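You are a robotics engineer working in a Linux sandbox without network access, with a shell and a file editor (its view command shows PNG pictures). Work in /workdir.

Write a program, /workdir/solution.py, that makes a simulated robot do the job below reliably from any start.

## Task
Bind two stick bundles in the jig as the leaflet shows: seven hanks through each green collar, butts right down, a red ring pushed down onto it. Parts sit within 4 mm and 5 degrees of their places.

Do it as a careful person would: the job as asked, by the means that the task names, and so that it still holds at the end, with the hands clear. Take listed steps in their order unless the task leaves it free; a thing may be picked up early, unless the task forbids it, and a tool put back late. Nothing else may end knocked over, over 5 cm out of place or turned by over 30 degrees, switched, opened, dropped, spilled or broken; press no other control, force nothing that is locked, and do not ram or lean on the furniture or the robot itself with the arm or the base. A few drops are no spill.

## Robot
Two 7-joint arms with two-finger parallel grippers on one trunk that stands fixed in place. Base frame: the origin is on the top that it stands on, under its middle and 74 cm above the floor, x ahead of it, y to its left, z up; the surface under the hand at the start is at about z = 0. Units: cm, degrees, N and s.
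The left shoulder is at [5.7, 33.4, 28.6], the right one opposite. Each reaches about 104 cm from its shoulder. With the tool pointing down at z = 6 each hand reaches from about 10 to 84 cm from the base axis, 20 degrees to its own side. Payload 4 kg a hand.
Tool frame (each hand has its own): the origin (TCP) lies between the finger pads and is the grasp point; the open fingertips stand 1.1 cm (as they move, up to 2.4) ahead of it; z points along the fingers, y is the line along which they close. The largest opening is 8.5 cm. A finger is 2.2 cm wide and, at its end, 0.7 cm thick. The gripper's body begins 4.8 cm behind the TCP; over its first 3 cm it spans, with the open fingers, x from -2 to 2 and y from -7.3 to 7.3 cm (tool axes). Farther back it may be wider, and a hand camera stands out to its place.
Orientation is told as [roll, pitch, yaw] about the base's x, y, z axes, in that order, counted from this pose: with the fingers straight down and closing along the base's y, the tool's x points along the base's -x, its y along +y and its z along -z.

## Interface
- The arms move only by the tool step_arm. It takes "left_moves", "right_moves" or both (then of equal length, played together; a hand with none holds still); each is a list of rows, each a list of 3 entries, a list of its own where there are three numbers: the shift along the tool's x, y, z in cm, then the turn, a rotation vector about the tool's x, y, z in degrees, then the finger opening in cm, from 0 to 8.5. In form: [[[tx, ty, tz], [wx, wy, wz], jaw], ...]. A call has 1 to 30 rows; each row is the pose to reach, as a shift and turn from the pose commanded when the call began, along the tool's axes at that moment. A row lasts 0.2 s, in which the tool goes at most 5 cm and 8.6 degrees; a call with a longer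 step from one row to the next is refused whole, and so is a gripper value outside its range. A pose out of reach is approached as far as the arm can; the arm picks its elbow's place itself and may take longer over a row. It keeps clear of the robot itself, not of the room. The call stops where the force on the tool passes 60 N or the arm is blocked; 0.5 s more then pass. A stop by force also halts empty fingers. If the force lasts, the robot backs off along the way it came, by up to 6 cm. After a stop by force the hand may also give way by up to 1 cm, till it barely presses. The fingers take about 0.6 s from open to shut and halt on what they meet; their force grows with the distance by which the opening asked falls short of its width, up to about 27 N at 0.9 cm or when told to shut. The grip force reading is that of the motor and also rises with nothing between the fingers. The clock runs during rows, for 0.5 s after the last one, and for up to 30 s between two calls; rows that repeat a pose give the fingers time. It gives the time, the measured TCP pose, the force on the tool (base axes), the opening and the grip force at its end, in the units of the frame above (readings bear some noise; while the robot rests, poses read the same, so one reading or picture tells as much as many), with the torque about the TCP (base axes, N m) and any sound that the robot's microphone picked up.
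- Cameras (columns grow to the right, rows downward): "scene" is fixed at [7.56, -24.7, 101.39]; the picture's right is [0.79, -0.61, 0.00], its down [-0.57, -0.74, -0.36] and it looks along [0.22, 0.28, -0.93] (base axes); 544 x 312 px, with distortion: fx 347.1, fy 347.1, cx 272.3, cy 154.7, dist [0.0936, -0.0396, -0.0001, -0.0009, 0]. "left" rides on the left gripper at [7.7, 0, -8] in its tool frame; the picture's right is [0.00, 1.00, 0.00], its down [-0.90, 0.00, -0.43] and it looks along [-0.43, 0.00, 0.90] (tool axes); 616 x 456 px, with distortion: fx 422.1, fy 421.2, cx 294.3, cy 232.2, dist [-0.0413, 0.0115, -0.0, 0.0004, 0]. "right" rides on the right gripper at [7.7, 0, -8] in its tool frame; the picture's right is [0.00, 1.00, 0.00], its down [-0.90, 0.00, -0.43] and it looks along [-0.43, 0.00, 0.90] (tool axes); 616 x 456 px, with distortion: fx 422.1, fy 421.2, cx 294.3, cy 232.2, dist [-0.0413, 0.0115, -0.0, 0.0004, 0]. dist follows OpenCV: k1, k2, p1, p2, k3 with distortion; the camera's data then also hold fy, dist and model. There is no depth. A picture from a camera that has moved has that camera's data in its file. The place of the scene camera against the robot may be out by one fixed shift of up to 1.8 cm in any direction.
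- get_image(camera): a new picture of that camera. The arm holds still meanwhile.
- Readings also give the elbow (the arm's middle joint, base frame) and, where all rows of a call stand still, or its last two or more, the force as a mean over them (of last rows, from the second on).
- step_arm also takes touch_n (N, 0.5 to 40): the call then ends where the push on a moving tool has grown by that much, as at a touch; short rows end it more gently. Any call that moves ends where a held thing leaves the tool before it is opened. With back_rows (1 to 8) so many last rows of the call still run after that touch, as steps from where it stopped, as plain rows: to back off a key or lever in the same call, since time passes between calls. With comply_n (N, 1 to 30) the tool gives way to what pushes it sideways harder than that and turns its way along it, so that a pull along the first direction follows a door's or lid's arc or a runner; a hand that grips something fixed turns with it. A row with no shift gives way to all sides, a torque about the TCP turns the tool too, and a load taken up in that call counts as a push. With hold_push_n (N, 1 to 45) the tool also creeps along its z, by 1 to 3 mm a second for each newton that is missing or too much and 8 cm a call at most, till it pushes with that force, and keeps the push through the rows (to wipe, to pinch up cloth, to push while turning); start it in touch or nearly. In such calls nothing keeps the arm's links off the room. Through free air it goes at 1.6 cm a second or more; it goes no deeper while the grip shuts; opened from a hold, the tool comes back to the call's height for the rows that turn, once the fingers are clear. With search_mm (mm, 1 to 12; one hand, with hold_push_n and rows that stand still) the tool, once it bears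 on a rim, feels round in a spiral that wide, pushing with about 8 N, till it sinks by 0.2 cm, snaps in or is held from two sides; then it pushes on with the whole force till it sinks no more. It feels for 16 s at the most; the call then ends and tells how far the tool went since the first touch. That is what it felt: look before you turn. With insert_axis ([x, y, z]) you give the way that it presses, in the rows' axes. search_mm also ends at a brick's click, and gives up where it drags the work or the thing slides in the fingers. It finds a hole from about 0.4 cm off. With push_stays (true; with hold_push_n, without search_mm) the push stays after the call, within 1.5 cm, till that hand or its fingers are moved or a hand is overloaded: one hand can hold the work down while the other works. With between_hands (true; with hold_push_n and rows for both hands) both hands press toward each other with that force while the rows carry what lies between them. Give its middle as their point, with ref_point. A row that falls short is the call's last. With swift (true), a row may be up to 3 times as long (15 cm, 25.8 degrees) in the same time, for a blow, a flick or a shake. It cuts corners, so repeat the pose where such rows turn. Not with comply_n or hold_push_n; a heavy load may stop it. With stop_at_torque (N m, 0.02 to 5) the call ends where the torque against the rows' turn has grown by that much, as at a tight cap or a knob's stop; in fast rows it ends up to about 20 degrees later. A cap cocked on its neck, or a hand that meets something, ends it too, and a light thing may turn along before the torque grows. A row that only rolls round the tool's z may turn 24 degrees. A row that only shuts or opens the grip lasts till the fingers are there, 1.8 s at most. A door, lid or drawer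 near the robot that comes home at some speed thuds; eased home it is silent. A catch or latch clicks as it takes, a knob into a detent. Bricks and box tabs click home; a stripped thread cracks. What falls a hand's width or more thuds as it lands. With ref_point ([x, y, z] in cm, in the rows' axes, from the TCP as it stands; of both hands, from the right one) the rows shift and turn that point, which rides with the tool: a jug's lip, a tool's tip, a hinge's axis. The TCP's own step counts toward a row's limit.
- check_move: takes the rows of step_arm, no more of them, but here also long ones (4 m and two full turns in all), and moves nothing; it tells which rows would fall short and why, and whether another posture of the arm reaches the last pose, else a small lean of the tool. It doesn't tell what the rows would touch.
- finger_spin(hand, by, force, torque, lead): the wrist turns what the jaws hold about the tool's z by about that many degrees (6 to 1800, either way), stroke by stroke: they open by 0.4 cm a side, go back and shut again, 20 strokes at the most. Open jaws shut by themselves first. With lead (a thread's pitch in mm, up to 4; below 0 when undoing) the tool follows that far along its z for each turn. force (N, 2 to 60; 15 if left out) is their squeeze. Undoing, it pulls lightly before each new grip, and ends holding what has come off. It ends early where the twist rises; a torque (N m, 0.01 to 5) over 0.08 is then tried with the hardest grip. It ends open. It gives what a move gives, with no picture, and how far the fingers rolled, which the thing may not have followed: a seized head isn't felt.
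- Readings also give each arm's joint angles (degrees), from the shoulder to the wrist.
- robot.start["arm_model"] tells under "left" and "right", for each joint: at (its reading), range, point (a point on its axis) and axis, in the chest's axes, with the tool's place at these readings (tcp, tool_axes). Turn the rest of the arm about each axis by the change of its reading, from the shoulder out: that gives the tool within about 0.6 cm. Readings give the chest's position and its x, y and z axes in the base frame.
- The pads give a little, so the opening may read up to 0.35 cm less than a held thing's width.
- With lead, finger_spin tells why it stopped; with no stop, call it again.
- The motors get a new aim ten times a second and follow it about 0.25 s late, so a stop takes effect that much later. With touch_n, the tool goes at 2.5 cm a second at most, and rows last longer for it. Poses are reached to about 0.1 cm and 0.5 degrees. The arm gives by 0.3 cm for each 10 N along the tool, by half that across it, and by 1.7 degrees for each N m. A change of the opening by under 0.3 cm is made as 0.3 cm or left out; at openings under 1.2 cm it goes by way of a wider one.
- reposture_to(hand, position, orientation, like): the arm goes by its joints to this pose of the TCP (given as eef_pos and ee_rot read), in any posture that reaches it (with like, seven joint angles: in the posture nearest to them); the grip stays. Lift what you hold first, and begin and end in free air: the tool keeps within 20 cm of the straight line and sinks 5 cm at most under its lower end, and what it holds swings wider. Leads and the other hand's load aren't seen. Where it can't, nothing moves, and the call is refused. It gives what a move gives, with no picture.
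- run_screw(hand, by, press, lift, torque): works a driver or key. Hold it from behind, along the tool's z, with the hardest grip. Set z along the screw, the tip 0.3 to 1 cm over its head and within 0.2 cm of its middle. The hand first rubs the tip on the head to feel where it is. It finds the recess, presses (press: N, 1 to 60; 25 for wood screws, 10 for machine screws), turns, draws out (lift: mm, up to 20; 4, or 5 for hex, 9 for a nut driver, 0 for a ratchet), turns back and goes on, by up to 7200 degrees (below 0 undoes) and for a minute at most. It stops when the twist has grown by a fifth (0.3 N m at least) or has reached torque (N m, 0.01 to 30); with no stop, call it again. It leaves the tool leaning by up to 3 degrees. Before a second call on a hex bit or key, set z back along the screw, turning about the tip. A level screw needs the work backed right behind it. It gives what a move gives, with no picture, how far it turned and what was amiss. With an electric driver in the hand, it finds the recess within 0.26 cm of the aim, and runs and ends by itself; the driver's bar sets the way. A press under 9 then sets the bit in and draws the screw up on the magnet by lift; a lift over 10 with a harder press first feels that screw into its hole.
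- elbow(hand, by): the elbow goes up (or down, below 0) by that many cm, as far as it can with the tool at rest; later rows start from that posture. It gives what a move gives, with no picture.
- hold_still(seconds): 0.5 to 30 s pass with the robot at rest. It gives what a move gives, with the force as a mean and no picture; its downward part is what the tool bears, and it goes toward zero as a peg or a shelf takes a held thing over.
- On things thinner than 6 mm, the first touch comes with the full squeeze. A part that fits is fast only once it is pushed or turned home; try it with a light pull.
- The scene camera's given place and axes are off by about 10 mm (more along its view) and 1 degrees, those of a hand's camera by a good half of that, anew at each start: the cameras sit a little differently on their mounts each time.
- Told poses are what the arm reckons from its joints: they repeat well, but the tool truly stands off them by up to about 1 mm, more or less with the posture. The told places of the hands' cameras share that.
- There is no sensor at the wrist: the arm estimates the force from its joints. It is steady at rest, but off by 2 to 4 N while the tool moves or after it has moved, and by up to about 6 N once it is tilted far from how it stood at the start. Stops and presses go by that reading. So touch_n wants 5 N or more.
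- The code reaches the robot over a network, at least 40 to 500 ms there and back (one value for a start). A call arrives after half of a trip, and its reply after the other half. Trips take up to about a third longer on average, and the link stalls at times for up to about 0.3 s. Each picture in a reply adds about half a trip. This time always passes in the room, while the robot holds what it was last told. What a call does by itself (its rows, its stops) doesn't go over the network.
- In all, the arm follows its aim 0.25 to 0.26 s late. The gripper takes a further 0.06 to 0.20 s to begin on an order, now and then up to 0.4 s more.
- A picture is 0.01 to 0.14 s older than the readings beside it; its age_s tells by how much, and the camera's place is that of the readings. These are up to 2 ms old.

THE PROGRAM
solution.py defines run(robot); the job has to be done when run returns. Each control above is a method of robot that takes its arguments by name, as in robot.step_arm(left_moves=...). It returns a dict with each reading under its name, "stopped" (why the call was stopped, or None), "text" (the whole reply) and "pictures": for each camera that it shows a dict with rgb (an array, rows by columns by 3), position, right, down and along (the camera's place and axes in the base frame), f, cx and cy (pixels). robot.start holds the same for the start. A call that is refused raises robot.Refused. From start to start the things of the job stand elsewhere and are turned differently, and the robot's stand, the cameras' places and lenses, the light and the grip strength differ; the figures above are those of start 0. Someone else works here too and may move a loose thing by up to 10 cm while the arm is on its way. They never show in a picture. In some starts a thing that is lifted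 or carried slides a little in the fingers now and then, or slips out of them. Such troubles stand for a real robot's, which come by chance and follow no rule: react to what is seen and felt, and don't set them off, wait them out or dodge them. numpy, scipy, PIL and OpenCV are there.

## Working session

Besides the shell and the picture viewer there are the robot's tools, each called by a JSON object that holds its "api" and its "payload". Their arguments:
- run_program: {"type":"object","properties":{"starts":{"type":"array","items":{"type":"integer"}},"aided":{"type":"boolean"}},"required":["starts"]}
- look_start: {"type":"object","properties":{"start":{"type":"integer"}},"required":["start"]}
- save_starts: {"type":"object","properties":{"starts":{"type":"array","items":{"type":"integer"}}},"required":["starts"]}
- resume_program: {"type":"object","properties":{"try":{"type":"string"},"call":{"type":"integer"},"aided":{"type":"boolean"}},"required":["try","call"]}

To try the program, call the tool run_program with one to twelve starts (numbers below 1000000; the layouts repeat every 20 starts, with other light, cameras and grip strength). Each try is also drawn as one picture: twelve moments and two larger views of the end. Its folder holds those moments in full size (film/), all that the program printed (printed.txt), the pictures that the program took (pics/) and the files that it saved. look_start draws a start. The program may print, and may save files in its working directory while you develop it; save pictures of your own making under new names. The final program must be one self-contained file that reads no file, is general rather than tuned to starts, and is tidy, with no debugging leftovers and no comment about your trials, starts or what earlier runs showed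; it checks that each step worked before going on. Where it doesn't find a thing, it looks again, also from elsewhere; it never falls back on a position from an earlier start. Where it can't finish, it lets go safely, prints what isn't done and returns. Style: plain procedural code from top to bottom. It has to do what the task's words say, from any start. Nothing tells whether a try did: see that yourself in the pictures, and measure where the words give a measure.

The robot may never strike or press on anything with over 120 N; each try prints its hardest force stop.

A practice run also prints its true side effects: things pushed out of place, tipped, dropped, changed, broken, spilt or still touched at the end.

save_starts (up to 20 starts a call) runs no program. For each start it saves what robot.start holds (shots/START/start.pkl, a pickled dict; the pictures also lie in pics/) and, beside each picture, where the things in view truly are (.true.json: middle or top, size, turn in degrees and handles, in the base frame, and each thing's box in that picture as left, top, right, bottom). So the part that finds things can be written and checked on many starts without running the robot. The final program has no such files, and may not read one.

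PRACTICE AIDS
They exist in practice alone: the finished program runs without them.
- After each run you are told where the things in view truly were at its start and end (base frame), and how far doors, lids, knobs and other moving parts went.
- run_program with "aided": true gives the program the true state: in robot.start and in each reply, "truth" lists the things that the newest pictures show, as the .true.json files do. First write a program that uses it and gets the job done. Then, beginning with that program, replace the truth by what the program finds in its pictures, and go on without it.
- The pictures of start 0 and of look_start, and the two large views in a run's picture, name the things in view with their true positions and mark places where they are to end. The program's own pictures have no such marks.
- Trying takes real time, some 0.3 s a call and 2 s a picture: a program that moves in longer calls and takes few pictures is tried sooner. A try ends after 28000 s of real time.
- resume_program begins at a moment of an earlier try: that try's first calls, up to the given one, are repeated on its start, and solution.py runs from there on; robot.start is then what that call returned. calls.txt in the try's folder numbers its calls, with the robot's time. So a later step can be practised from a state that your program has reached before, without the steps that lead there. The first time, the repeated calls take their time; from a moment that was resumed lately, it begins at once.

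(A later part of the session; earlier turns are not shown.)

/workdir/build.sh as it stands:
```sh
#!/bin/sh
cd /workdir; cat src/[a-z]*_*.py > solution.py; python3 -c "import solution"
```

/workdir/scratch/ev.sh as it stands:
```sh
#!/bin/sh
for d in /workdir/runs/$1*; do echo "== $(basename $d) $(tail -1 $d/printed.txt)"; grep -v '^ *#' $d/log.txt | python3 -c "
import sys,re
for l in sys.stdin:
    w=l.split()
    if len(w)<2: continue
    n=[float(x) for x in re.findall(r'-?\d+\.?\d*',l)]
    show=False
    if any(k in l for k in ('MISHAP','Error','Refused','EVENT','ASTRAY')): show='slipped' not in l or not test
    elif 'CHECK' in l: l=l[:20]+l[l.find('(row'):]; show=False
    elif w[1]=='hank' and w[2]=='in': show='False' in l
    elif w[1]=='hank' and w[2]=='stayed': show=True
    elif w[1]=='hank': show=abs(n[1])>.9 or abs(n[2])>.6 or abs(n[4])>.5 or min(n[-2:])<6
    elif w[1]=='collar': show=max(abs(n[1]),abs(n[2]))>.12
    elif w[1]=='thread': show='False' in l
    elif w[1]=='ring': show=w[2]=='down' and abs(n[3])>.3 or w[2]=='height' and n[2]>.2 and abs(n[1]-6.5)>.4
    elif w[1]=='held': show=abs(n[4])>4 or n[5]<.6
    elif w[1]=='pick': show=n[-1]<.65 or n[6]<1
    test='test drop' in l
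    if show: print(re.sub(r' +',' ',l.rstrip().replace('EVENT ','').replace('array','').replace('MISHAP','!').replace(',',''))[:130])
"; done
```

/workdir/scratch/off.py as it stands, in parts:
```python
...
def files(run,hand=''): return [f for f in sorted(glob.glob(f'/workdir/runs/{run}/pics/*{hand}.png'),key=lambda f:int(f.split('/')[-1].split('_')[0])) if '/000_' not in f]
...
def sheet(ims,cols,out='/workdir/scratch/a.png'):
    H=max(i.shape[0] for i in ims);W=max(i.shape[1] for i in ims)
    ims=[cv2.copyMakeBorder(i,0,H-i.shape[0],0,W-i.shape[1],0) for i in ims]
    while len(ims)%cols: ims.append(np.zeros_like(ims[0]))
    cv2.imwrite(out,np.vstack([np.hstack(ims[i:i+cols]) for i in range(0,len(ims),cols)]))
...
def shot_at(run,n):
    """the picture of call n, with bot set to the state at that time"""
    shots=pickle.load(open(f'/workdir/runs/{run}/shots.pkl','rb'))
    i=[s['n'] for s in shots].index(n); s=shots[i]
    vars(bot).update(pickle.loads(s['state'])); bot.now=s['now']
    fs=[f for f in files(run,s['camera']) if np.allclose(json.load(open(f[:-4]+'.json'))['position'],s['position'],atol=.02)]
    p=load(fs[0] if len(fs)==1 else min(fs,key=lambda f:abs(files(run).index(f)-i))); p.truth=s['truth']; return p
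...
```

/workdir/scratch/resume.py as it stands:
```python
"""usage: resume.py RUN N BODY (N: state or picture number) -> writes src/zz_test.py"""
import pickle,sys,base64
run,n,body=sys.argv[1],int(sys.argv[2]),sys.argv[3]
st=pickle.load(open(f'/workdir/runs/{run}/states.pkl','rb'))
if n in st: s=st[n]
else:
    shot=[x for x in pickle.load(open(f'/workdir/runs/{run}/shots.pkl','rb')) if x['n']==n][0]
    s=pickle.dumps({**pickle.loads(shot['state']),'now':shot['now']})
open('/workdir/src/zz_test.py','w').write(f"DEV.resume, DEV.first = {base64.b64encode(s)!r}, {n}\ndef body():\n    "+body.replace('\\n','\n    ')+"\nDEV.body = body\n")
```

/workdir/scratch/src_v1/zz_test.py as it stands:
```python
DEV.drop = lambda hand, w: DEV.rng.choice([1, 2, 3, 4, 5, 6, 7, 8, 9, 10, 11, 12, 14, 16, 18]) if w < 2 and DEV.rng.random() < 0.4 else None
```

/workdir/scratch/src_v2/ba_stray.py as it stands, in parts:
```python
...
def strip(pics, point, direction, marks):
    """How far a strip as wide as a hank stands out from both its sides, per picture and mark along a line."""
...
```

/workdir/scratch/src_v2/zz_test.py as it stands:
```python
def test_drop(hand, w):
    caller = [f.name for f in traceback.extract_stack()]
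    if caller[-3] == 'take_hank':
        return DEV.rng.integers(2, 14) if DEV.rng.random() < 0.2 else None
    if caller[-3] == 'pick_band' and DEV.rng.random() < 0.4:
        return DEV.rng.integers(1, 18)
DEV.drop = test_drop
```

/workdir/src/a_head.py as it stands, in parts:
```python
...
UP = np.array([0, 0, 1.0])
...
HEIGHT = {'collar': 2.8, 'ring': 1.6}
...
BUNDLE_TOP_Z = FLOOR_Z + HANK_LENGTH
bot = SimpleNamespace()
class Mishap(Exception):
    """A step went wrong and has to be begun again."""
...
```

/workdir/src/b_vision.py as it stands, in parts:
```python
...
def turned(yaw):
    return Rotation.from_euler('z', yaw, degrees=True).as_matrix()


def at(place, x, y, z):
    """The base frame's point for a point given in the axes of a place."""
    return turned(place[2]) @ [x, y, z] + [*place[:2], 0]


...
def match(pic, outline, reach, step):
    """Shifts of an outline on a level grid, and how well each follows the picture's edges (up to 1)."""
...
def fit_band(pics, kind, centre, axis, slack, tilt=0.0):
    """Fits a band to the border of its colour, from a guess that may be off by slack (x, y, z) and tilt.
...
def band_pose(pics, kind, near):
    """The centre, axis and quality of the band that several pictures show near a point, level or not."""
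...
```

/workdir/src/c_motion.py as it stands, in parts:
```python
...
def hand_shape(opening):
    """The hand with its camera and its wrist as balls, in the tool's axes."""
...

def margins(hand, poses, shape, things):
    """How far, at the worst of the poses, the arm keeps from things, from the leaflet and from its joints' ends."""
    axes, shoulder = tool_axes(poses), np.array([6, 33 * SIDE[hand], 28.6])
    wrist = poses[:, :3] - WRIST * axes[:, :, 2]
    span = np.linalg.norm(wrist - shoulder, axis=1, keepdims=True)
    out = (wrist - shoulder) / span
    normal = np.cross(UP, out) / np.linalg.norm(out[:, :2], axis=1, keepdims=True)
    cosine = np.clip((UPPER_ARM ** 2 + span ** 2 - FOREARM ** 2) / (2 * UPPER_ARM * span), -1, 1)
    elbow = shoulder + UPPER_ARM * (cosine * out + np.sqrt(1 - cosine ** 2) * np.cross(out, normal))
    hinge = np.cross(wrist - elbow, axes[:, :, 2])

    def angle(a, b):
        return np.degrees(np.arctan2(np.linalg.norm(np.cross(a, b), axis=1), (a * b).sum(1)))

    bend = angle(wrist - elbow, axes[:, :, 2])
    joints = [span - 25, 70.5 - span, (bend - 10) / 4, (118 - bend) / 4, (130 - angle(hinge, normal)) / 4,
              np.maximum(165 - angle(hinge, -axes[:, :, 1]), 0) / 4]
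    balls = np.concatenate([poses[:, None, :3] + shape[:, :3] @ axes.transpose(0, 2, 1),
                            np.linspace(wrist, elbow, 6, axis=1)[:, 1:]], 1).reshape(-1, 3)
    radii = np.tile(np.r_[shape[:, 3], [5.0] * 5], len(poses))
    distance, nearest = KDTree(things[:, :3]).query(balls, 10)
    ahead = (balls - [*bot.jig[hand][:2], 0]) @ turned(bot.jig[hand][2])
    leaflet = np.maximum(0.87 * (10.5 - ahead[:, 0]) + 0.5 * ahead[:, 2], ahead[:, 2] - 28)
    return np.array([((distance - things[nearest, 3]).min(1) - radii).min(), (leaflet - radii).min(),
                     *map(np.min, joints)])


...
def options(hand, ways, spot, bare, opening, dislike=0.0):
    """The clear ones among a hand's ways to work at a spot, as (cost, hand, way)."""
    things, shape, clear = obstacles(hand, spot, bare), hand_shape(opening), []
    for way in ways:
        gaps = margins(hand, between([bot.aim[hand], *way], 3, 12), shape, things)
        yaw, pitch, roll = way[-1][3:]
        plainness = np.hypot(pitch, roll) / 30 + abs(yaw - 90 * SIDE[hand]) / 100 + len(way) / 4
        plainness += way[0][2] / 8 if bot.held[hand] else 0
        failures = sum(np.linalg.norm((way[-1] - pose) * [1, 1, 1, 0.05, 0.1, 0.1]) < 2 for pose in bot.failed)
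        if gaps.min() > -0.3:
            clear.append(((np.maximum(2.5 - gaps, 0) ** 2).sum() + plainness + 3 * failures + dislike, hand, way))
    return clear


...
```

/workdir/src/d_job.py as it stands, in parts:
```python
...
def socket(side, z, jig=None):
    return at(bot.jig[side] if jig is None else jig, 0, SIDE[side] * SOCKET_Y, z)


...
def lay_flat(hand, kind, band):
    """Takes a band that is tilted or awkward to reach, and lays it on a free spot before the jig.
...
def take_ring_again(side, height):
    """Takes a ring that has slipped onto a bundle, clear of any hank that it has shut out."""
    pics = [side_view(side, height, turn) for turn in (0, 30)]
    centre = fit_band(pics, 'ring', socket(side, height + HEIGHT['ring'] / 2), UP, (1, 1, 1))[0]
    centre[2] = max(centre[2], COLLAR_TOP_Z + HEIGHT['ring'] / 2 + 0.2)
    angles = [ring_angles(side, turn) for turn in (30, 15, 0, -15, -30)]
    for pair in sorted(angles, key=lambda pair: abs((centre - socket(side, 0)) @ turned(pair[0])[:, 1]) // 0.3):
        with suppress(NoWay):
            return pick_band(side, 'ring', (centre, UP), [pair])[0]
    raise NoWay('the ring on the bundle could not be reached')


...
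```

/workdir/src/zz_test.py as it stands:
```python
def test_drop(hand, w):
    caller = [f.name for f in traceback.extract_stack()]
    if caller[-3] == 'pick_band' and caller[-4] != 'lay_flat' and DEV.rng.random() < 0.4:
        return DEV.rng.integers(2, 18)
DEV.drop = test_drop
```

{"api": "run_program", "payload": {"starts": [161,162,163,164,165,166]}}

```text
start 161: the program ran to its end; ended at 876 s after 502 calls; force stops 0; side effects: none; picture: runs/038_start161/film.png
truly, at the start (base frame, cm): palm stick hank middle [42.6, 34.5, 13.3], turned -90.0 degrees; palm stick hank middle [42.6, 29.5, 13.3], turned -90.0 degrees; palm stick hank middle [42.6, 24.5, 13.3], turned -90.0 degrees; palm stick hank middle [42.6, 19.5, 13.3], turned -90.0 degrees; palm stick hank middle [37.6, 32.0, 13.3], turned -90.0 degrees; palm stick hank middle [37.6, 27.0, 13.3], turned -90.0 degrees; palm stick hank middle [37.6, 22.0, 13.3], turned -90.0 degrees; green raffia collar middle [20.1, 14.8, 1.4], turned 90.0 degrees; red raffia ring middle [22.8, 25.9, 0.8], turned -108.0 degrees; palm stick hank middle [42.6, -17.5, 13.3], turned -90.0 degrees; palm stick hank middle [42.6, -22.5, 13.3], turned -90.0 degrees; palm stick hank middle [42.6, -27.5, 13.3], turned -90.0 degrees; palm stick hank middle [42.6, -32.5, 13.3], turned -90.0 degrees; palm stick hank middle [37.6, -20.0, 13.3], turned -90.0 degrees; palm stick hank middle [37.6, -25.0, 13.3], turned -90.0 degrees; palm stick hank middle [37.6, -30.0, 13.3], turned -90.0 degrees
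truly, at the end (base frame, cm): palm stick hank middle [33.3, 8.7, 13.7], turned -90.0 degrees; palm stick hank middle [34.6, 9.4, 13.7], turned -90.0 degrees; palm stick hank middle [35.7, 8.7, 13.7], turned -89.0 degrees; palm stick hank middle [34.5, 8.0, 13.7], turned -90.0 degrees; palm stick hank middle [33.4, 7.3, 13.7], turned -88.0 degrees; palm stick hank middle [34.5, 6.7, 13.7], turned -89.0 degrees; palm stick hank middle [35.6, 7.4, 13.7], turned -90.0 degrees; green raffia collar middle [34.5, 8.0, 4.8], turned 90.0 degrees; red raffia ring middle [34.5, 8.1, 7.0], turned 163.0 degrees; palm stick hank middle [34.5, -6.0, 13.7], turned -90.0 degrees; palm stick hank middle [35.6, -6.6, 13.7], turned -90.0 degrees; palm stick hank middle [34.5, -7.4, 13.7], turned -90.0 degrees; palm stick hank middle [33.3, -6.7, 13.7], turned -90.0 degrees; palm stick hank middle [35.7, -5.3, 13.7], turned -89.0 degrees; palm stick hank middle [34.5, -4.6, 13.7], turned -90.0 degrees; palm stick hank middle [33.4, -5.4, 13.7], turned -91.0 degrees
Both bundles are bound.

start 162: the program ran to its end; ended at 1225 s after 663 calls; force stops 1, the hardest at 60 N; side effects: none; picture: runs/038_start162/film.png
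truly, at the start (base frame, cm): palm stick hank middle [42.6, 34.5, 13.3], turned -90.0 degrees; palm stick hank middle [42.6, 29.5, 13.3], turned -90.0 degrees; palm stick hank middle [42.6, 24.5, 13.3], turned -90.0 degrees; palm stick hank middle [42.6, 19.5, 13.3], turned -90.0 degrees; palm stick hank middle [37.6, 32.0, 13.3], turned -90.0 degrees; palm stick hank middle [37.6, 27.0, 13.3], turned -90.0 degrees; palm stick hank middle [37.6, 22.0, 13.3], turned -90.0 degrees; green raffia collar middle [19.1, 17.2, 1.4], turned -4.0 degrees; red raffia ring middle [17.0, 32.1, 0.8], turned 118.0 degrees; palm stick hank middle [42.6, -17.5, 13.3], turned -90.0 degrees; palm stick hank middle [42.6, -22.5, 13.3], turned -90.0 degrees; palm stick hank middle [42.6, -27.5, 13.3], turned -90.0 degrees; palm stick hank middle [42.6, -32.5, 13.3], turned -90.0 degrees; palm stick hank middle [37.6, -20.0, 13.3], turned -90.0 degrees; palm stick hank middle [37.6, -25.0, 13.3], turned -90.0 degrees; palm stick hank middle [37.6, -30.0, 13.3], turned -90.0 degrees
truly, at the end (base frame, cm): palm stick hank middle [33.3, 8.8, 13.7], turned -90.0 degrees; palm stick hank middle [34.5, 9.5, 13.7], turned -90.0 degrees; palm stick hank middle [35.5, 8.6, 13.7], turned -90.0 degrees; palm stick hank middle [34.5, 8.0, 13.7], turned -90.0 degrees; palm stick hank middle [33.3, 7.3, 13.7], turned -89.0 degrees; palm stick hank middle [34.5, 6.7, 13.7], turned -89.0 degrees; palm stick hank middle [35.6, 7.3, 13.7], turned -90.0 degrees; green raffia collar middle [34.5, 8.0, 4.8], turned 0.0 degrees; red raffia ring middle [34.5, 8.1, 7.0], turned 162.0 degrees; palm stick hank middle [34.5, -6.0, 13.7], turned -90.0 degrees; palm stick hank middle [35.7, -6.6, 13.7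], turned -90.0 degrees; palm stick hank middle [34.5, -7.4, 13.7], turned -90.0 degrees; palm stick hank middle [33.3, -6.5, 13.7], turned -90.0 degrees; palm stick hank middle [35.7, -5.3, 13.7], turned -90.0 degrees; palm stick hank middle [34.5, -4.6, 13.7], turned -90.0 degrees; palm stick hank middle [33.3, -5.3, 13.7], turned -90.0 degrees
Stopped: there is no clear way to the part.
Not done on the left: 0 collar, 0 hanks, 0 ring.
Not done on the right: 0 collar, 0 hanks, 1 ring.

start 163: the program ran to its end; ended at 1154 s after 555 calls; force stops 0; side effects: none; picture: runs/038_start163/film.png
truly, at the start (base frame, cm): palm stick hank middle [42.6, 34.5, 13.3], turned -90.0 degrees; palm stick hank middle [42.6, 29.5, 13.3], turned -90.0 degrees; palm stick hank middle [42.6, 24.5, 13.3], turned -90.0 degrees; palm stick hank middle [42.6, 19.5, 13.3], turned -90.0 degrees; palm stick hank middle [37.6, 32.0, 13.3], turned -90.0 degrees; palm stick hank middle [37.6, 27.0, 13.3], turned -90.0 degrees; palm stick hank middle [37.6, 22.0, 13.3], turned -90.0 degrees; green raffia collar middle [21.2, -0.3, 1.4], turned -89.0 degrees; red raffia ring middle [12.2, 15.9, 0.8], turned 55.0 degrees; palm stick hank middle [42.6, -17.5, 13.3], turned -90.0 degrees; palm stick hank middle [42.6, -22.5, 13.3], turned -90.0 degrees; palm stick hank middle [42.6, -27.5, 13.3], turned -90.0 degrees; palm stick hank middle [42.6, -32.5, 13.3], turned -90.0 degrees; palm stick hank middle [37.6, -20.0, 13.3], turned -90.0 degrees; palm stick hank middle [37.6, -25.0, 13.3], turned -90.0 degrees; palm stick hank middle [37.6, -30.0, 13.3], turned -90.0 degrees
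truly, at the end (base frame, cm): palm stick hank middle [33.3, 8.7, 13.7], turned -90.0 degrees; palm stick hank middle [34.5, 9.4, 13.7], turned -90.0 degrees; palm stick hank middle [35.6, 8.7, 13.7], turned -90.0 degrees; palm stick hank middle [34.5, 8.0, 13.7], turned -90.0 degrees; palm stick hank middle [33.3, 7.3, 13.7], turned -89.0 degrees; palm stick hank middle [34.5, 6.6, 13.7], turned -90.0 degrees; palm stick hank middle [35.8, 7.3, 13.7], turned -90.0 degrees; green raffia collar middle [34.5, 8.0, 4.8], turned -103.0 degrees; red raffia ring middle [34.5, 8.0, 7.0], turned 30.0 degrees; palm stick hank middle [34.6, -6.0, 13.7], turned -90.0 degrees; palm stick hank middle [35.7, -6.7, 13.7], turned -89.0 degrees; palm stick hank middle [34.5, -7.4, 13.7], turned -90.0 degrees; palm stick hank middle [33.4, -6.7, 13.7], turned -43.0 degrees; palm stick hank middle [35.7, -5.4, 13.7], turned -89.0 degrees; palm stick hank middle [34.5, -4.6, 13.7], turned -90.0 degrees; palm stick hank middle [33.3, -5.3, 13.7], turned -90.0 degrees
Both bundles are bound.

start 164: the program ran to its end; ended at 1120 s after 594 calls; force stops 0; side effects: none; picture: runs/038_start164/film.png
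truly, at the start (base frame, cm): palm stick hank middle [42.6, 29.5, 13.3], turned -90.0 degrees; palm stick hank middle [42.6, 24.5, 13.3], turned -90.0 degrees; palm stick hank middle [42.6, 19.5, 13.3], turned -90.0 degrees; palm stick hank middle [42.6, 14.5, 13.3], turned -90.0 degrees; palm stick hank middle [37.6, 27.0, 13.3], turned -90.0 degrees; palm stick hank middle [37.6, 22.0, 13.3], turned -90.0 degrees; palm stick hank middle [37.6, 17.0, 13.3], turned -90.0 degrees; green raffia collar middle [11.6, 4.2, 1.4], turned 63.0 degrees; red raffia ring middle [29.2, 21.1, 0.8], turned -65.0 degrees; palm stick hank middle [42.6, -22.5, 13.3], turned -90.0 degrees; palm stick hank middle [42.6, -27.5, 13.3], turned -90.0 degrees; palm stick hank middle [42.6, -32.5, 13.3], turned -90.0 degrees; palm stick hank middle [42.6, -37.5, 13.3], turned -90.0 degrees; palm stick hank middle [37.6, -25.0, 13.3], turned -90.0 degrees; palm stick hank middle [37.6, -30.0, 13.3], turned -90.0 degrees; palm stick hank middle [37.6, -35.0, 13.3], turned -90.0 degrees
truly, at the end (base frame, cm): palm stick hank middle [33.3, 3.7, 13.7], turned -90.0 degrees; palm stick hank middle [34.5, 4.5, 13.7], turned -90.0 degrees; palm stick hank middle [35.8, 3.7, 13.7], turned -90.0 degrees; palm stick hank middle [34.5, 3.0, 13.7], turned -90.0 degrees; palm stick hank middle [33.3, 2.3, 13.7], turned -88.0 degrees; palm stick hank middle [34.5, 1.6, 13.7], turned -90.0 degrees; palm stick hank middle [35.7, 2.2, 13.7], turned -90.0 degrees; green raffia collar middle [34.5, 3.0, 4.8], turned -30.0 degrees; red raffia ring middle [34.6, 3.0, 7.0], turned -15.0 degrees; palm stick hank middle [34.5, -11.0, 13.7], turned -90.0 degrees; palm stick hank middle [35.7, -11.6,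 13.7], turned -90.0 degrees; palm stick hank middle [33.4, -11.7, 13.7], turned -90.0 degrees; palm stick hank middle [35.7, -10.3, 13.7], turned -89.0 degrees; palm stick hank middle [34.5, -9.7, 13.7], turned -90.0 degrees; palm stick hank middle [33.4, -10.4, 13.7], turned -90.0 degrees; green raffia collar middle [34.5, -11.0, 4.8], turned -90.0 degrees
Both bundles are bound.

start 165: the program ran to its end; ended at 1319 s after 707 calls; force stops 0; side effects: none; picture: runs/038_start165/film.png
truly, at the start (base frame, cm): palm stick hank middle [37.6, 34.5, 13.3], turned -90.0 degrees; palm stick hank middle [37.6, 29.5, 13.3], turned -90.0 degrees; palm stick hank middle [37.6, 24.5, 13.3], turned -90.0 degrees; palm stick hank middle [37.6, 19.5, 13.3], turned -90.0 degrees; palm stick hank middle [32.6, 32.0, 13.3], turned -90.0 degrees; palm stick hank middle [32.6, 27.0, 13.3], turned -90.0 degrees; palm stick hank middle [32.6, 22.0, 13.3], turned -90.0 degrees; green raffia collar middle [17.8, 16.8, 1.4], turned -32.0 degrees; red raffia ring middle [18.1, 27.1, 0.8], turned -165.0 degrees; palm stick hank middle [37.6, -17.5, 13.3], turned -90.0 degrees; palm stick hank middle [37.6, -22.5, 13.3], turned -90.0 degrees; palm stick hank middle [37.6, -27.5, 13.3], turned -90.0 degrees; palm stick hank middle [37.6, -32.5, 13.3], turned -90.0 degrees; palm stick hank middle [32.6, -20.0, 13.3], turned -90.0 degrees; palm stick hank middle [32.6, -25.0, 13.3], turned -90.0 degrees; palm stick hank middle [32.6, -30.0, 13.3], turned -90.0 degrees
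truly, at the end (base frame, cm): palm stick hank middle [28.4, 8.7, 13.7], turned -90.0 degrees; palm stick hank middle [29.5, 9.4, 13.7], turned -90.0 degrees; palm stick hank middle [30.7, 8.7, 13.7], turned -89.0 degrees; palm stick hank middle [29.5, 8.0, 13.7], turned -90.0 degrees; palm stick hank middle [30.7, 7.3, 13.7], turned -90.0 degrees; green raffia collar middle [29.5, 8.1, 4.8], turned 156.0 degrees; red raffia ring middle [29.5, 8.1, 7.0], turned -15.0 degrees; palm stick hank middle [29.5, -6.0, 13.7], turned -90.0 degrees; palm stick hank middle [30.6, -6.6, 13.7], turned -90.0 degrees; palm stick hank middle [28.4, -6.6, 13.7], turned -89.0 degrees; palm stick hank middle [30.6, -5.3, 13.7], turned -89.0 degrees; palm stick hank middle [29.5, -4.6, 13.7], turned -88.0 degrees; palm stick hank middle [28.4, -5.3, 13.7], turned -87.0 degrees; green raffia collar middle [29.4, -6.0, 4.8], turned 137.0 degrees; red raffia ring middle [29.4, -6.1, 7.0], turned -59.0 degrees; broom bundle middle [36.2, 59.0, 1.2], turned -90.0 degrees
Both bundles are bound.

start 166: the program ran to its end; ended at 795 s after 481 calls; force stops 0; side effects: none; picture: runs/038_start166/film.png
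truly, at the start (base frame, cm): palm stick hank middle [32.6, 34.5, 13.3], turned -90.0 degrees; palm stick hank middle [32.6, 29.5, 13.3], turned -90.0 degrees; palm stick hank middle [32.6, 24.5, 13.3], turned -90.0 degrees; palm stick hank middle [32.6, 19.5, 13.3], turned -90.0 degrees; palm stick hank middle [27.6, 32.0, 13.3], turned -90.0 degrees; palm stick hank middle [27.6, 27.0, 13.3], turned -90.0 degrees; palm stick hank middle [27.6, 22.0, 13.3], turned -90.0 degrees; green raffia collar middle [17.4, 18.7, 1.4], turned 165.0 degrees; red raffia ring middle [6.2, 17.5, 0.8], turned -172.0 degrees; palm stick hank middle [32.6, -17.5, 13.3], turned -90.0 degrees; palm stick hank middle [32.6, -22.5, 13.3], turned -90.0 degrees; palm stick hank middle [32.6, -27.5, 13.3], turned -90.0 degrees; palm stick hank middle [32.6, -32.5, 13.3], turned -90.0 degrees; palm stick hank middle [27.6, -20.0, 13.3], turned -90.0 degrees; palm stick hank middle [27.6, -25.0, 13.3], turned -90.0 degrees; palm stick hank middle [27.6, -30.0, 13.3], turned -90.0 degrees
truly, at the end (base frame, cm): palm stick hank middle [23.0, 9.0, 13.7], turned -90.0 degrees; palm stick hank middle [24.5, 9.5, 13.7], turned -90.0 degrees; palm stick hank middle [25.7, 8.7, 13.7], turned -90.0 degrees; palm stick hank middle [24.5, 8.2, 13.7], turned -90.0 degrees; palm stick hank middle [23.5, 7.1, 13.7], turned -92.0 degrees; palm stick hank middle [24.6, 6.6, 13.7], turned -88.0 degrees; palm stick hank middle [25.7, 7.2, 13.7], turned -89.0 degrees; green raffia collar middle [24.5, 8.1, 4.8], turned 164.0 degrees; red raffia ring middle [24.8, 6.5, 24.7], turned -47.0 degrees; palm stick hank middle [24.5, -6.0, 13.7], turned -90.0 degrees; palm stick hank middle [25.7, -6.7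, 13.7], turned -90.0 degrees; palm stick hank middle [24.5, -7.3, 13.7], turned -90.0 degrees; palm stick hank middle [23.3, -6.8, 13.7], turned -90.0 degrees; palm stick hank middle [25.7, -5.3, 13.7], turned -90.0 degrees; palm stick hank middle [24.5, -4.6, 13.7], turned -90.0 degrees; palm stick hank middle [23.0, -4.9, 13.7], turned -90.0 degrees
Stopped: the ring is no longer where it was.
Not done on the left: 0 collar, 0 hanks, 1 ring.
Not done on the right: 0 collar, 0 hanks, 1 ring.
```

```bash
cd /workdir; sh scratch/ev.sh 038 | cut -c1-120
```

```text
== 038_start161 Both bundles are bound.
 95.7 test drop right [36.04 -5.42 9.12]
 102.8 ASTRAY right 2.88
 727.6 test drop right [34.51 -21.89 16.11]
 788.6 pick ring [ 32.39 -21.25 0.8 ] [0. 0. 1.] [-0.03 0. 0. ] 0.57
 789.8 pick ring [ 32.35 -21.25 0.8 ] [0. 0. 1.] [-0.03 0.08 0. ] 0.56
== 038_start162 Not done on the right: 0 collar, 0 hanks, 1 ring.
 108.3 test drop right [34.43 -6.02 8.33]
 362.9 hank [-0.23 0.61 0.04 -0.06] [-0.05 0.01 -0. ] [18.29 13.72 20.1 ]
 541.1 hank [0. 0. 0.32 0.14] [ 0.07 -0.01 0.28] [31.48 12.81 5.19]
 759.5 test drop right [20.14 -26.55 13.58]
 824.7 test drop right [31.07 -24.14 15.29]
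 891.1 test drop right [39.62 -18.18 9.85]
 983.2 test drop right [35.13 -7.06 34.02]
1044.4 ! fit_ring right there is no clear way to the part
1106.0 ! fit_ring right there is no clear way to the part
1164.7 ! fit_ring right there is no clear way to the part
1221.4 ! fit_ring right there is no clear way to the part
== 038_start163 Both bundles are bound.
 296.2 ASTRAY right 1.01
 665.9 test drop left [12.32 15.3 34.01]
 730.0 pick ring [ 7.06 12.82 2.36] [0.87 0.5 0.01] [0.09 0.01 0. ] 1.0
 731.9 pick ring [ 7.15 12.83 2.36] [0.87 0.5 0.01] [0.04 0. 0. ] 1.0
 768.5 pick ring [ 7.06 12.82 2.36] [0.87 0.5 0.01] [ 0.1 -0.37 0. ] 0.94
 770.5 pick ring [ 7.16 12.45 2.36] [0.87 0.5 0.01] [-0.01 -0.02 0. ] 1.0
 794.5 ! fit_ring left the ring had to be laid flat first
1071.6 test drop right [34.97 -7.04 30.09]
1102.6 pick ring [34.33 -6.14 7.2 ] [0. 0. 1.] [-0. -0.02 0. ] 0.53
1104.4 pick ring [34.33 -6.16 7.2 ] [0. 0. 1.] [0.02 0.01 0. ] 0.53
1111.9 test drop right [34.94 -7.08 8.66]
== 038_start164 Both bundles are bound.
 646.9 test drop left [38.45 13.15 33.96]
 702.5 test drop left [40.33 13.98 17.57]
 762.6 pick ring [39.96 15.66 6.4 ] [-0.94 -0.34 0.07] [-0.05 -0.07 0. ] 0.82
 764.3 pick ring [39.91 15.59 6.4 ] [-0.94 -0.34 0.07] [0. 0.03 0. ] 0.67
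 797.8 pick ring [39.96 15.66 6.4 ] [-0.94 -0.34 0.07] [0.08 0.36 0. ] 0.79
 799.3 pick ring [40.04 16.01 6.4 ] [-0.94 -0.34 0.07] [-0.05 -0.02 0. ] 0.94
 824.1 ! fit_ring left the ring had to be laid flat first
== 038_start165 Both bundles are bound.
 111.4 test drop right [29.43 -5.4 8.25]
 201.0 test drop left [29.64 6.37 17.88]
 255.0 ! seat_collar left the part slipped out of the fingers
 299.4 pick collar [40.75 -0.62 1.4 ] [0. 0. 1.] [-1.26 -6.21 0. ] 0.58
 299.4 ! seat_collar left the collar is no longer where it was
 630.8 ! add_hank left the part slipped out of the fingers
 671.3 found (([5.88 1.2 0.61]) ([ 0.76 0.65 -0. ]))
1067.8 test drop right [34.75 -19.68 33.93]
1161.4 test drop right [29.11 -5.45 30.01]
== 038_start166 Not done on the right: 0 collar, 0 hanks, 1 ring.
 639.9 test drop left [24.18 7.77 29.22]
 656.9 ring height 26.95 0.38
 663.2 pick ring [24.75 5.89 24.51] [0. 0. 1.] [-0.08 0.48 0. ] 0.19
 663.2 ! fit_ring left the ring is no longer where it was
 677.0 ring height 26.95 0.4
 684.8 pick ring [24.77 6.15 24.84] [0. 0. 1.] [0.03 0.4 0. ] 0.2
 684.8 ! fit_ring left the ring is no longer where it was
 698.7 ring height 27.05 0.4
 705.1 pick ring [24.76 6.16 24.83] [0. 0. 1.] [0.06 0.39 0. ] 0.19
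 705.1 ! fit_ring left the ring is no longer where it was
 718.8 ring height 26.95 0.4
 725.6 pick ring [24.71 5.99 24.63] [0. 0. 1.] [0.01 0.44 0. ] 0.14
 725.6 ! fit_ring left the ring is no longer where it was
 739.4 ring height 26.95 0.4
 746.1 pick ring [24.72 5.98 24.6 ] [0. 0. 1.] [0.05 0.51 0. ] 0.19
 746.1 ! fit_ring left the ring is no longer where it was
 760.0 ring height 26.95 0.4
 767.8 pick ring [24.77 6.15 24.81] [0. 0. 1.] [0.03 0.39 0. ] 0.21
 767.8 ! fit_ring left the ring is no longer where it was
 781.7 ring height 26.95 0.39
 788.3 pick ring [24.73 6.04 24.69] [0. 0. 1.] [0.06 0.47 0. ] 0.18
 788.3 ! fit_ring left the ring is no longer where it was
```

```bash
cd /workdir; grep -n "60 N\|force" runs/038_start162/log.txt | cut -c1-230 | head -3; awk '$1>983 && $1<1045 && $1+0>0' runs/038_start162/log.txt | grep -v "level\|collar" | cut -c1-130; cat > scratch/t.py <<'E'
exec(open('/workdir/scratch/off.py').read())
a=files('038_start162')[-12:]
b=files('038_start166')[-4:]
print(a,b) if 0 else 0
ims=[cv2.imread(f) for f in [a[0],a[2],a[4],b[1],b[2],b[3]]]
sheet([cv2.resize(i,None,fx=.75,fy=.75,interpolation=cv2.INTER_AREA) for i in ims],3)
E
python3 scratch/t.py
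```

```text
149:       #138 step left t198.4 [34.54, 7.5, 6.97] [0.1, -15.1, 90.0] F[-0.6, -0.4, 2.2] w4.72 q[ -95  -55 -115  105  -40   62   85] e[ 7 -2 53] stopped in row 15 (left hand): the force on the tool changed by as much as was asked
429:       #349 step left t624.4 [39.92, 21.38, 6.86] [-0.1, -29.9, -120.1] F[2.8, -2.8, 5.0] w4.9 q[-143  -62 -109  111  -66   94    4] e[35 10 48] stopped in row 17 (left hand): the force on the tool changed by as much as was as
455:       #369 step left t672.6 [34.99, 9.16, 8.5] [-0.4, 66.3, 59.8] F[5.0, -3.8, 5.1] w4.9 q[-14  60 -20 108 -44  62 157] e[41 43 50] stopped in row 18 (left hand): the force on the tool changed by as much as was asked; the com
 983.2 EVENT test drop right [35.13, -7.06, 34.02]
 987.4 MISHAP fit_ring right the part slipped out of the fingers
1001.2 refine [-0.05 -0.03] 185 0.71
1001.2 ring height 5.35 0.0
1015.6 band ring [ 49.28 -10.03   2.5 ] 5 [49.15 -9.87  2.56] [0.11 0.99 0.04] 0.96
1015.6 band ring [34.51  8.57  3.  ] 3 [34.24  7.8   5.6 ] [0. 0. 1.] 0.34
1015.6 band ring [-8.6   7.69  1.  ] 2 [-9.45  7.82  1.68] [0. 0. 1.] 0.16
1044.4 MISHAP fit_ring right there is no clear way to the part
```

View /workdir/scratch/a.png

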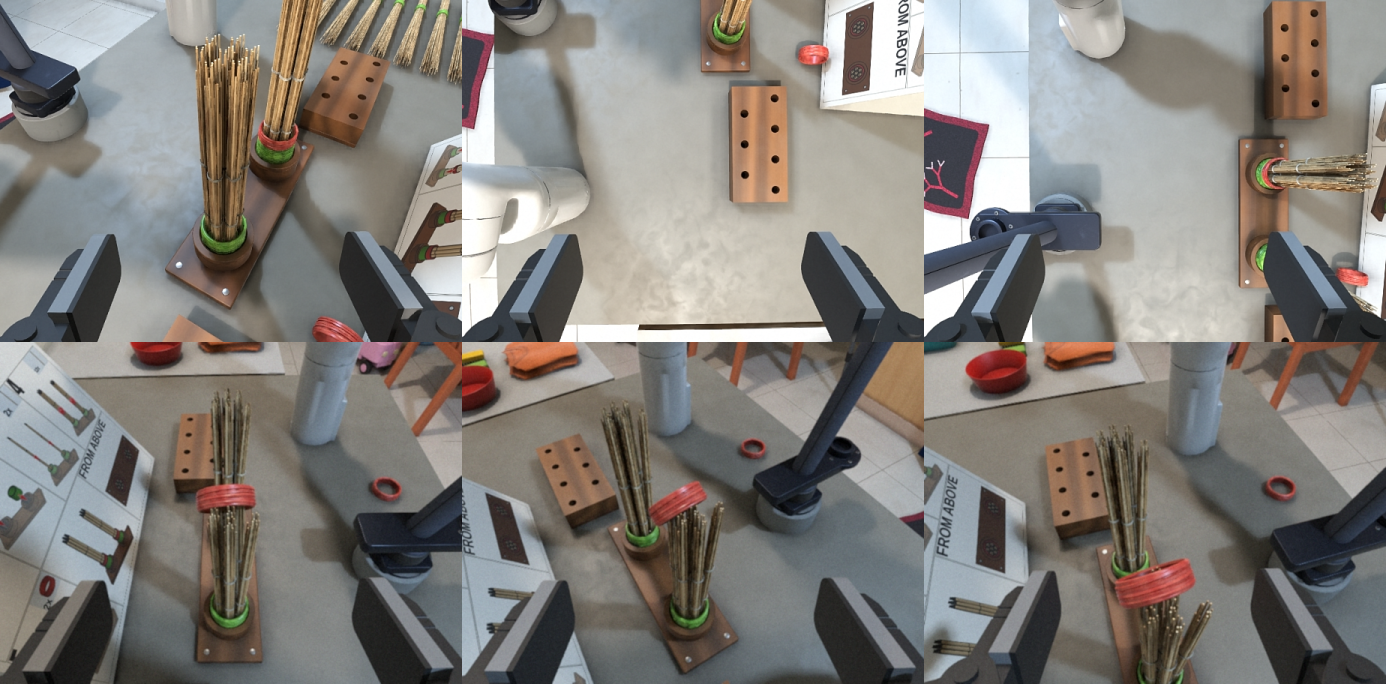

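```bash
cd /workdir; grep -n "stopped in\|stopped " runs/038_start162/log.txt | grep -v "as much as was" | grep -v "the held" | cut -c1-260 | head; cat > scratch/t.py <<'E'
exec(open('/workdir/scratch/off.py').read())
import time
note0=note
def note(*a): pass
for run in sorted(glob.glob('runs/0[23]*')):
    run=run[5:]
    try: L=open(f'runs/{run}/log.txt').read().split('\n')
    except: continue
    done=0
    for i,l in enumerate(L):
        m=re.match(r' *[\d.]+ ring height ([\d.]+) ([\d.]+)',l)
        if m and float(m.group(2))>.2 and any(' way ' in x for x in L[i:i+8]) and done<2:
            ns=[int(re.match(r' *#(\d+)',x).group(1)) for x in L[i:i+8] if ' pic ' in x][:2]
            if len(ns)<2: continue
            try: pics=[shot_at(run,n) for n in ns]
            except Exception as e: continue
            side=pics[0].hand; h=float(m.group(1))-.3; done+=1
            near=socket(side,h+.8)
            a=fit_band(pics,'ring',near,UP,(1,1,1)); b=band_pose(pics,'ring',near)
            print(run,side,h,a[0]-socket(side,0),round(a[2],2),'|',b[0]-socket(side,0),b[1],round(b[2],2))
E
python3 scratch/t.py
```

```text
021_start120 left 13.649999999999999 [ 0.72 -1.12 13.91] 0.46 | [ 0.73 -1.11 13.93] [0. 0. 1.] 0.49
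021_start120 left 13.85 [ 0.68 -1.19 13.82] 0.46 | [ 0.68 -1.19 13.8 ] [0. 0. 1.] 0.47
022_start120 left 13.649999999999999 [ 0.7  -1.17 13.82] 0.46 | [ 0.7  -1.21 13.76] [0. 0. 1.] 0.46
022_start120 left 13.649999999999999 [ 0.69 -1.16 13.86] 0.49 | [ 0.72 -1.09 13.95] [0. 0. 1.] 0.5
023_start128 right 6.45 [ 0.02 -0.01  7.19] 0.52 | [0.01 0.04 7.13] [0. 0. 1.] 0.52
038_start163 right 6.45 [-0.09 -0.01  7.18] 0.55 | [-0.1   0.03  7.13] [0. 0. 1.] 0.55
038_start166 left 26.65 [ 0.14 -2.19 24.51] 0.26 | [ 0.16 -1.53 24.76] [ 0.08 -0.87  0.49] 0.9
038_start166 left 26.65 [ 0.16 -1.93 24.84] 0.26 | [ 0.17 -1.56 24.77] [ 0.07 -0.87  0.49] 0.89
```

```bash
cd /workdir; grep -n -i "60\b.*N\|passed\|overload" runs/038_start162/calls.txt | cut -c1-300 | head -5; python3 - <<'E'
import re
for l in open('/workdir/runs/038_start162/log.txt'):
    m=re.search(r'F\[([^]]*)\]',l)
    if m and (max(abs(float(x)) for x in m.group(1).split(','))>11 or ('stopped' in l and 'as much' not in l)): print(re.sub(r' q\[.*e\[[^]]*\]','',l.strip())[:220])
E
```

```text
(no output)
```

```bash
cd /workdir; head -c 400 runs/038_start162/calls.txt; grep -n -i "stop" runs/038_start162/calls.txt | cut -c1-200 | head -20; grep -B4 -A1 "test drop" runs/038_start162/log.txt | sed 's/ q\[.*e\[[^]]*\]//' | cut -c1-130 | sed -n '1,6p;22,28p'
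```

```text
1 0.8 s step_arm
2 15.0 s reposture_to
3 16.0 s step_arm
4 19.3 s reposture_to
5 19.4 s check_move
6 22.5 s step_arm
7 22.6 s get_image
8 23.2 s check_move
9 26.3 s step_arm
10 26.4 s get_image
11 26.6 s check_move
12 29.6 s step_arm
13 29.7 s get_image
14 29.9 s check_move
15 32.0 s step_arm
16 32.1 s get_image
17 32.3 s check_move
18 35.7 s step_arm
19 35.8 s get_image
20 36.0 s check_move
21 39       #80 pic right
 106.3 refine [-0.01  0.03] 107 0.87
 106.3 held collar [0.06 0.14 1.94] -1.54 0.91
       #81 step right t108.3 [34.41, -6.16, 9.78] [-0.1, 0.1, -89.9] F[-0.1, 0.8, 0.6] w4.9  
 108.3 EVENT test drop right [34.43, -6.02, 8.33]
       #83 step right t110.8 [34.43, -6.02, 8.33] [0.2, 0.2, -89.9] F[1.0, 1.1, -0.2] w0.97 test drop 
       #453 step right t829.0 [31.07, -24.14, 15.29] [0.0, -30.2, 164.9] F[0.5, 1.1, 0.9] w0.0 test drop 
 829.0 MISHAP fit_ring right the part slipped out of the fingers
--
       #488 step right t891.1 [40.43, -17.24, 17.66] [-0.1, -15.2, -119.8] F[-0.5, -1.3, -1.1] w4.9  
       #489 pic right
 891.1 refine [ 0.04 -0.01] 46 0.85
 891.1 held ring [0.02 0.16 2.13] -0.61 0.99
```

```bash
cd /workdir; python3 - <<'E'
def edit(p,pairs):
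    s=open(p).read()
    for a,b in pairs:
        assert s.count(a)==1,(a,s.count(a)); s=s.replace(a,b)
    open(p,'w').write(s)
edit('src/d_job.py',[('''    centre = fit_band(pics, 'ring', socket(side, height + HEIGHT['ring'] / 2), UP, (1, 1, 1))[0]
''','''    centre, axis, _ = band_pose(pics, 'ring', socket(side, height + HEIGHT['ring'] / 2))
    if axis[2] < 0.9 and centre[2] > BUNDLE_TOP_Z - 4:
        lay_flat(side, 'ring', (centre, axis))
        raise Mishap('the ring hung on the tips of the bundle')
''')])
edit('src/c_motion.py',[('''def margins(hand, poses, shape, things):
    """How far, at the worst of the poses, the arm keeps from things, from the leaflet and from its joints' ends."""
''','''def margins(hand, poses, shape, things, spot):
    """How far, at the worst of the poses, the arm keeps from things, from the leaflet and from its joints' ends.

    The leaflet stands some way behind the jig, and behind the spot that the hand works at.
    """
'''),
('''    ahead = (balls - [*bot.jig[hand][:2], 0]) @ turned(bot.jig[hand][2])
    leaflet = np.maximum(0.87 * (10.5 - ahead[:, 0]) + 0.5 * ahead[:, 2], ahead[:, 2] - 28)
''','''    ahead = turned(bot.jig[hand][2])[:, 0]
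    free = max(at(bot.jig[hand], 10.5, 0, 0) @ ahead, spot @ ahead + 2) - balls @ ahead
    leaflet = np.maximum(0.87 * free + 0.5 * balls[:, 2], balls[:, 2] - 28)
'''),
("shape, things)\n        yaw","shape, things, spot)\n        yaw")])
E
grep -n "def at\b\|def at(" -A4 src/b_vision.py; grep -n "def turned" -A3 src/b_vision.py; grep -A12 "639.9 EVENT" runs/038_start166/log.txt | grep "pic"; grep -A14 "983.2 EVENT" runs/038_start162/log.txt | grep pic
```

```text
71:def at(place, x, y, z):
72-    """The base frame's point for a point given in the axes of a place."""
73-    return turned(place[2]) @ [x, y, z] + [*place[:2], 0]
74-
75-
67:def turned(yaw):
68-    return Rotation.from_euler('z', yaw, degrees=True).as_matrix()
69-
70-
       #361 pic left
       #555 pic right
```

```bash
cd /workdir; python3 - <<'E'
def edit(p,pairs):
    s=open(p).read()
    for a,b in pairs:
        assert s.count(a)==1,(a,s.count(a)); s=s.replace(a,b)
    open(p,'w').write(s)
edit('src/c_motion.py',[('''def margins(hand, poses, shape, things, spot):
    """How far, at the worst of the poses, the arm keeps from things, from the leaflet and from its joints' ends.

    The leaflet stands some way behind the jig, and behind the spot that the hand works at.
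    """
''','''def before_leaflet(hand, points):
    """How far points lie before the nearest place in which the leaflet may lean behind the jig."""
    ahead = (points - [*bot.jig[hand][:2], 0]) @ turned(bot.jig[hand][2])
    return 0.87 * (10.5 - ahead[..., 0]) + 0.5 * ahead[..., 2]


def margins(hand, poses, shape, things, room):
    """How far, at the worst of the poses, the arm keeps from things, from the leaflet and from its joints' ends.

    The leaflet is known to stand farther back by room.
    """
'''),
('''    ahead = turned(bot.jig[hand][2])[:, 0]
    free = max(at(bot.jig[hand], 10.5, 0, 0) @ ahead, spot @ ahead + 2) - balls @ ahead
    leaflet = np.maximum(0.87 * free + 0.5 * balls[:, 2], balls[:, 2] - 28)
''','''    leaflet = np.maximum(before_leaflet(hand, balls) + room, balls[:, 2] - 28)
'''),
("shape, things, spot)\n        yaw","shape, things, room)\n        yaw"),
('''hand_shape(opening), []
''','''hand_shape(opening), []
    room = max(0, bare - 0.8 - before_leaflet(hand, spot))
''')])
E
python3 scratch/resume.py 038_start166 361 "attempt(fit_ring,'left')\nattempt(straighten,'left')\npark('left')" && ./build.sh
```

```text
(no output)
```

{"api": "resume_program", "payload": {"try": "038_start166", "call": 361}}

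```text
start 166: the program ran to its end; ended at 862 s after 103 calls; force stops 0; side effects: none; picture: runs/039_start166/film.png
truly, at the start (base frame, cm): palm stick hank middle [32.6, 34.5, 13.3], turned -90.0 degrees; palm stick hank middle [32.6, 29.5, 13.3], turned -90.0 degrees; palm stick hank middle [32.6, 24.5, 13.3], turned -90.0 degrees; palm stick hank middle [32.6, 19.5, 13.3], turned -90.0 degrees; palm stick hank middle [27.6, 32.0, 13.3], turned -90.0 degrees; palm stick hank middle [27.6, 27.0, 13.3], turned -90.0 degrees; palm stick hank middle [27.6, 22.0, 13.3], turned -90.0 degrees; green raffia collar middle [17.4, 18.7, 1.4], turned 165.0 degrees; red raffia ring middle [6.2, 17.5, 0.8], turned -172.0 degrees; palm stick hank middle [32.6, -17.5, 13.3], turned -90.0 degrees; palm stick hank middle [32.6, -22.5, 13.3], turned -90.0 degrees; palm stick hank middle [32.6, -27.5, 13.3], turned -90.0 degrees; palm stick hank middle [32.6, -32.5, 13.3], turned -90.0 degrees; palm stick hank middle [27.6, -20.0, 13.3], turned -90.0 degrees; palm stick hank middle [27.6, -25.0, 13.3], turned -90.0 degrees; palm stick hank middle [27.6, -30.0, 13.3], turned -90.0 degrees
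truly, at the end (base frame, cm): palm stick hank middle [23.3, 8.6, 13.7], turned -92.0 degrees; palm stick hank middle [24.5, 9.4, 13.7], turned -90.0 degrees; palm stick hank middle [25.7, 8.6, 13.7], turned -90.0 degrees; palm stick hank middle [24.5, 8.0, 13.7], turned -90.0 degrees; palm stick hank middle [23.3, 7.3, 13.7], turned -92.0 degrees; palm stick hank middle [24.5, 6.6, 13.7], turned -86.0 degrees; palm stick hank middle [25.7, 7.3, 13.7], turned -89.0 degrees; green raffia collar middle [24.5, 8.1, 4.8], turned 164.0 degrees; red raffia ring middle [24.5, 8.0, 7.0], turned -167.0 degrees; palm stick hank middle [24.5, -6.0, 13.7], turned -90.0 degrees; palm stick hank middle [25.7, -6.7, 13.7], turned -90.0 degrees; palm stick hank middle [24.5, -7.3, 13.7], turned -90.0 degrees; palm stick hank middle [23.3, -6.8, 13.7], turned -90.0 degrees; palm stick hank middle [25.7, -5.3, 13.7], turned -90.0 degrees; palm stick hank middle [24.5, -4.6, 13.7], turned -90.0 degrees; palm stick hank middle [23.0, -4.9, 13.7], turned -90.0 degrees
```

```bash
cd /workdir; grep -v '^ *#' runs/039_start166/log.txt | grep -v 'level\|band \|refine' | cut -c1-130; python3 scratch/resume.py 038_start162 555 "attempt(fit_ring,'right')\npark('right')" && ./build.sh
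```

```text
 666.4 ring height 26.95 0.41
 670.4 way left 36 4 34.69 [24.76  6.61 24.98 95.07  0.    0.  ] 3.44
 678.1 pick ring [24.76  6.61 24.87] [ 0.08 -0.86  0.5 ] [ 0.2  -0.13  0.  ] 0.94
 679.2 pick ring [24.96  6.48 24.87] [ 0.08 -0.86  0.5 ] [-0.01  0.01  0.  ] 0.94
 686.2 way left 1 4 34.0 [ 14.16   9.33   2.56 165.    55.     0.  ] 22.98
 698.8 MISHAP fit_ring left the ring hung on the tips of the bundle
 717.6 ring height 5.35 0.0
 731.9 way left 42 4 42.28 [ 15.19   8.94   2.76 210.    15.     0.  ] 3.42
 758.0 pick ring [15.46  9.1   0.8 ] [0. 0. 1.] [-0.02 -0.04  0.  ] 0.98
 759.9 pick ring [15.44  9.06  0.8 ] [0. 0. 1.] [-0.03 -0.01  0.  ] 0.97
 765.1 way left 34 4 34.0 [29.65 20.93  6.76 75.   15.    0.  ] 6.95
 772.1 held ring [-0.08 -0.09  1.87] -1.98 1.0
 778.8 set ring [ 0.06 -0.02  0.15] True
 786.3 way left 6 4 44.0 [29.57 21.69  6.41 90.06 62.    0.  ] 9.35
 790.0 pick ring [29.57 20.63  4.8 ] [0. 0. 1.] [-0.02 -0.02  0.  ] 0.93
 791.5 pick ring [29.55 20.61  4.8 ] [0. 0. 1.] [0.04 0.02 0.  ] 0.87
 798.6 held ring [-0.95 -0.05  1.68] 1.31 0.99
 805.5 thread 0.4 120 False [ 0.21  0.38 -0.18] [-2.5, 1.2, 3.0]
 806.7 held ring [-0.94 -0.04  1.59] 1.2 0.98
 818.6 thread 0.4 195 True [ 0.03  0.   -2.99] [-2.1, 3.0, -0.5]
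 829.9 ring down [-0.07  0.   -0.29] True
 832.7 ring height 6.45 0.91
 846.0 straighten 3.88 [1.3, 0.3, 0.2] 0.1
 854.6 straighten 3.5 [-1.2, 0.6, 3.3] 0.0
```

{"api": "resume_program", "payload": {"try": "038_start162", "call": 555}}

```text
start 162: the program ran to its end; ended at 1297 s after 141 calls; force stops 1, the hardest at 60 N; side effects: none; picture: runs/040_start162/film.png
truly, at the start (base frame, cm): palm stick hank middle [42.6, 34.5, 13.3], turned -90.0 degrees; palm stick hank middle [42.6, 29.5, 13.3], turned -90.0 degrees; palm stick hank middle [42.6, 24.5, 13.3], turned -90.0 degrees; palm stick hank middle [42.6, 19.5, 13.3], turned -90.0 degrees; palm stick hank middle [37.6, 32.0, 13.3], turned -90.0 degrees; palm stick hank middle [37.6, 27.0, 13.3], turned -90.0 degrees; palm stick hank middle [37.6, 22.0, 13.3], turned -90.0 degrees; green raffia collar middle [19.1, 17.2, 1.4], turned -4.0 degrees; red raffia ring middle [17.0, 32.1, 0.8], turned 118.0 degrees; palm stick hank middle [42.6, -17.5, 13.3], turned -90.0 degrees; palm stick hank middle [42.6, -22.5, 13.3], turned -90.0 degrees; palm stick hank middle [42.6, -27.5, 13.3], turned -90.0 degrees; palm stick hank middle [42.6, -32.5, 13.3], turned -90.0 degrees; palm stick hank middle [37.6, -20.0, 13.3], turned -90.0 degrees; palm stick hank middle [37.6, -25.0, 13.3], turned -90.0 degrees; palm stick hank middle [37.6, -30.0, 13.3], turned -90.0 degrees
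truly, at the end (base frame, cm): palm stick hank middle [33.3, 8.8, 13.7], turned -90.0 degrees; palm stick hank middle [34.5, 9.5, 13.7], turned -90.0 degrees; palm stick hank middle [35.5, 8.6, 13.7], turned -90.0 degrees; palm stick hank middle [34.5, 8.0, 13.7], turned -90.0 degrees; palm stick hank middle [33.3, 7.3, 13.7], turned -89.0 degrees; palm stick hank middle [34.5, 6.7, 13.7], turned -89.0 degrees; green raffia collar middle [34.5, 8.0, 4.8], turned 0.0 degrees; red raffia ring middle [34.5, 8.1, 7.0], turned 162.0 degrees; palm stick hank middle [34.5, -7.4, 13.7], turned -90.0 degrees; palm stick hank middle [33.3, -6.6, 13.7], turned -90.0 degrees; palm stick hank middle [34.5, -4.8, 13.7], turned -90.0 degrees; palm stick hank middle [33.4, -5.4, 13.7], turned -90.0 degrees; green raffia collar middle [34.5, -6.0, 4.8], turned 45.0 degrees; red raffia ring middle [34.4, -6.0, 7.0], turned 61.0 degrees; broom bundle middle [36.4, 59.0, 1.2], turned -90.0 degrees; broom bundle middle [41.2, 59.0, 1.2], turned -90.0 degrees
```

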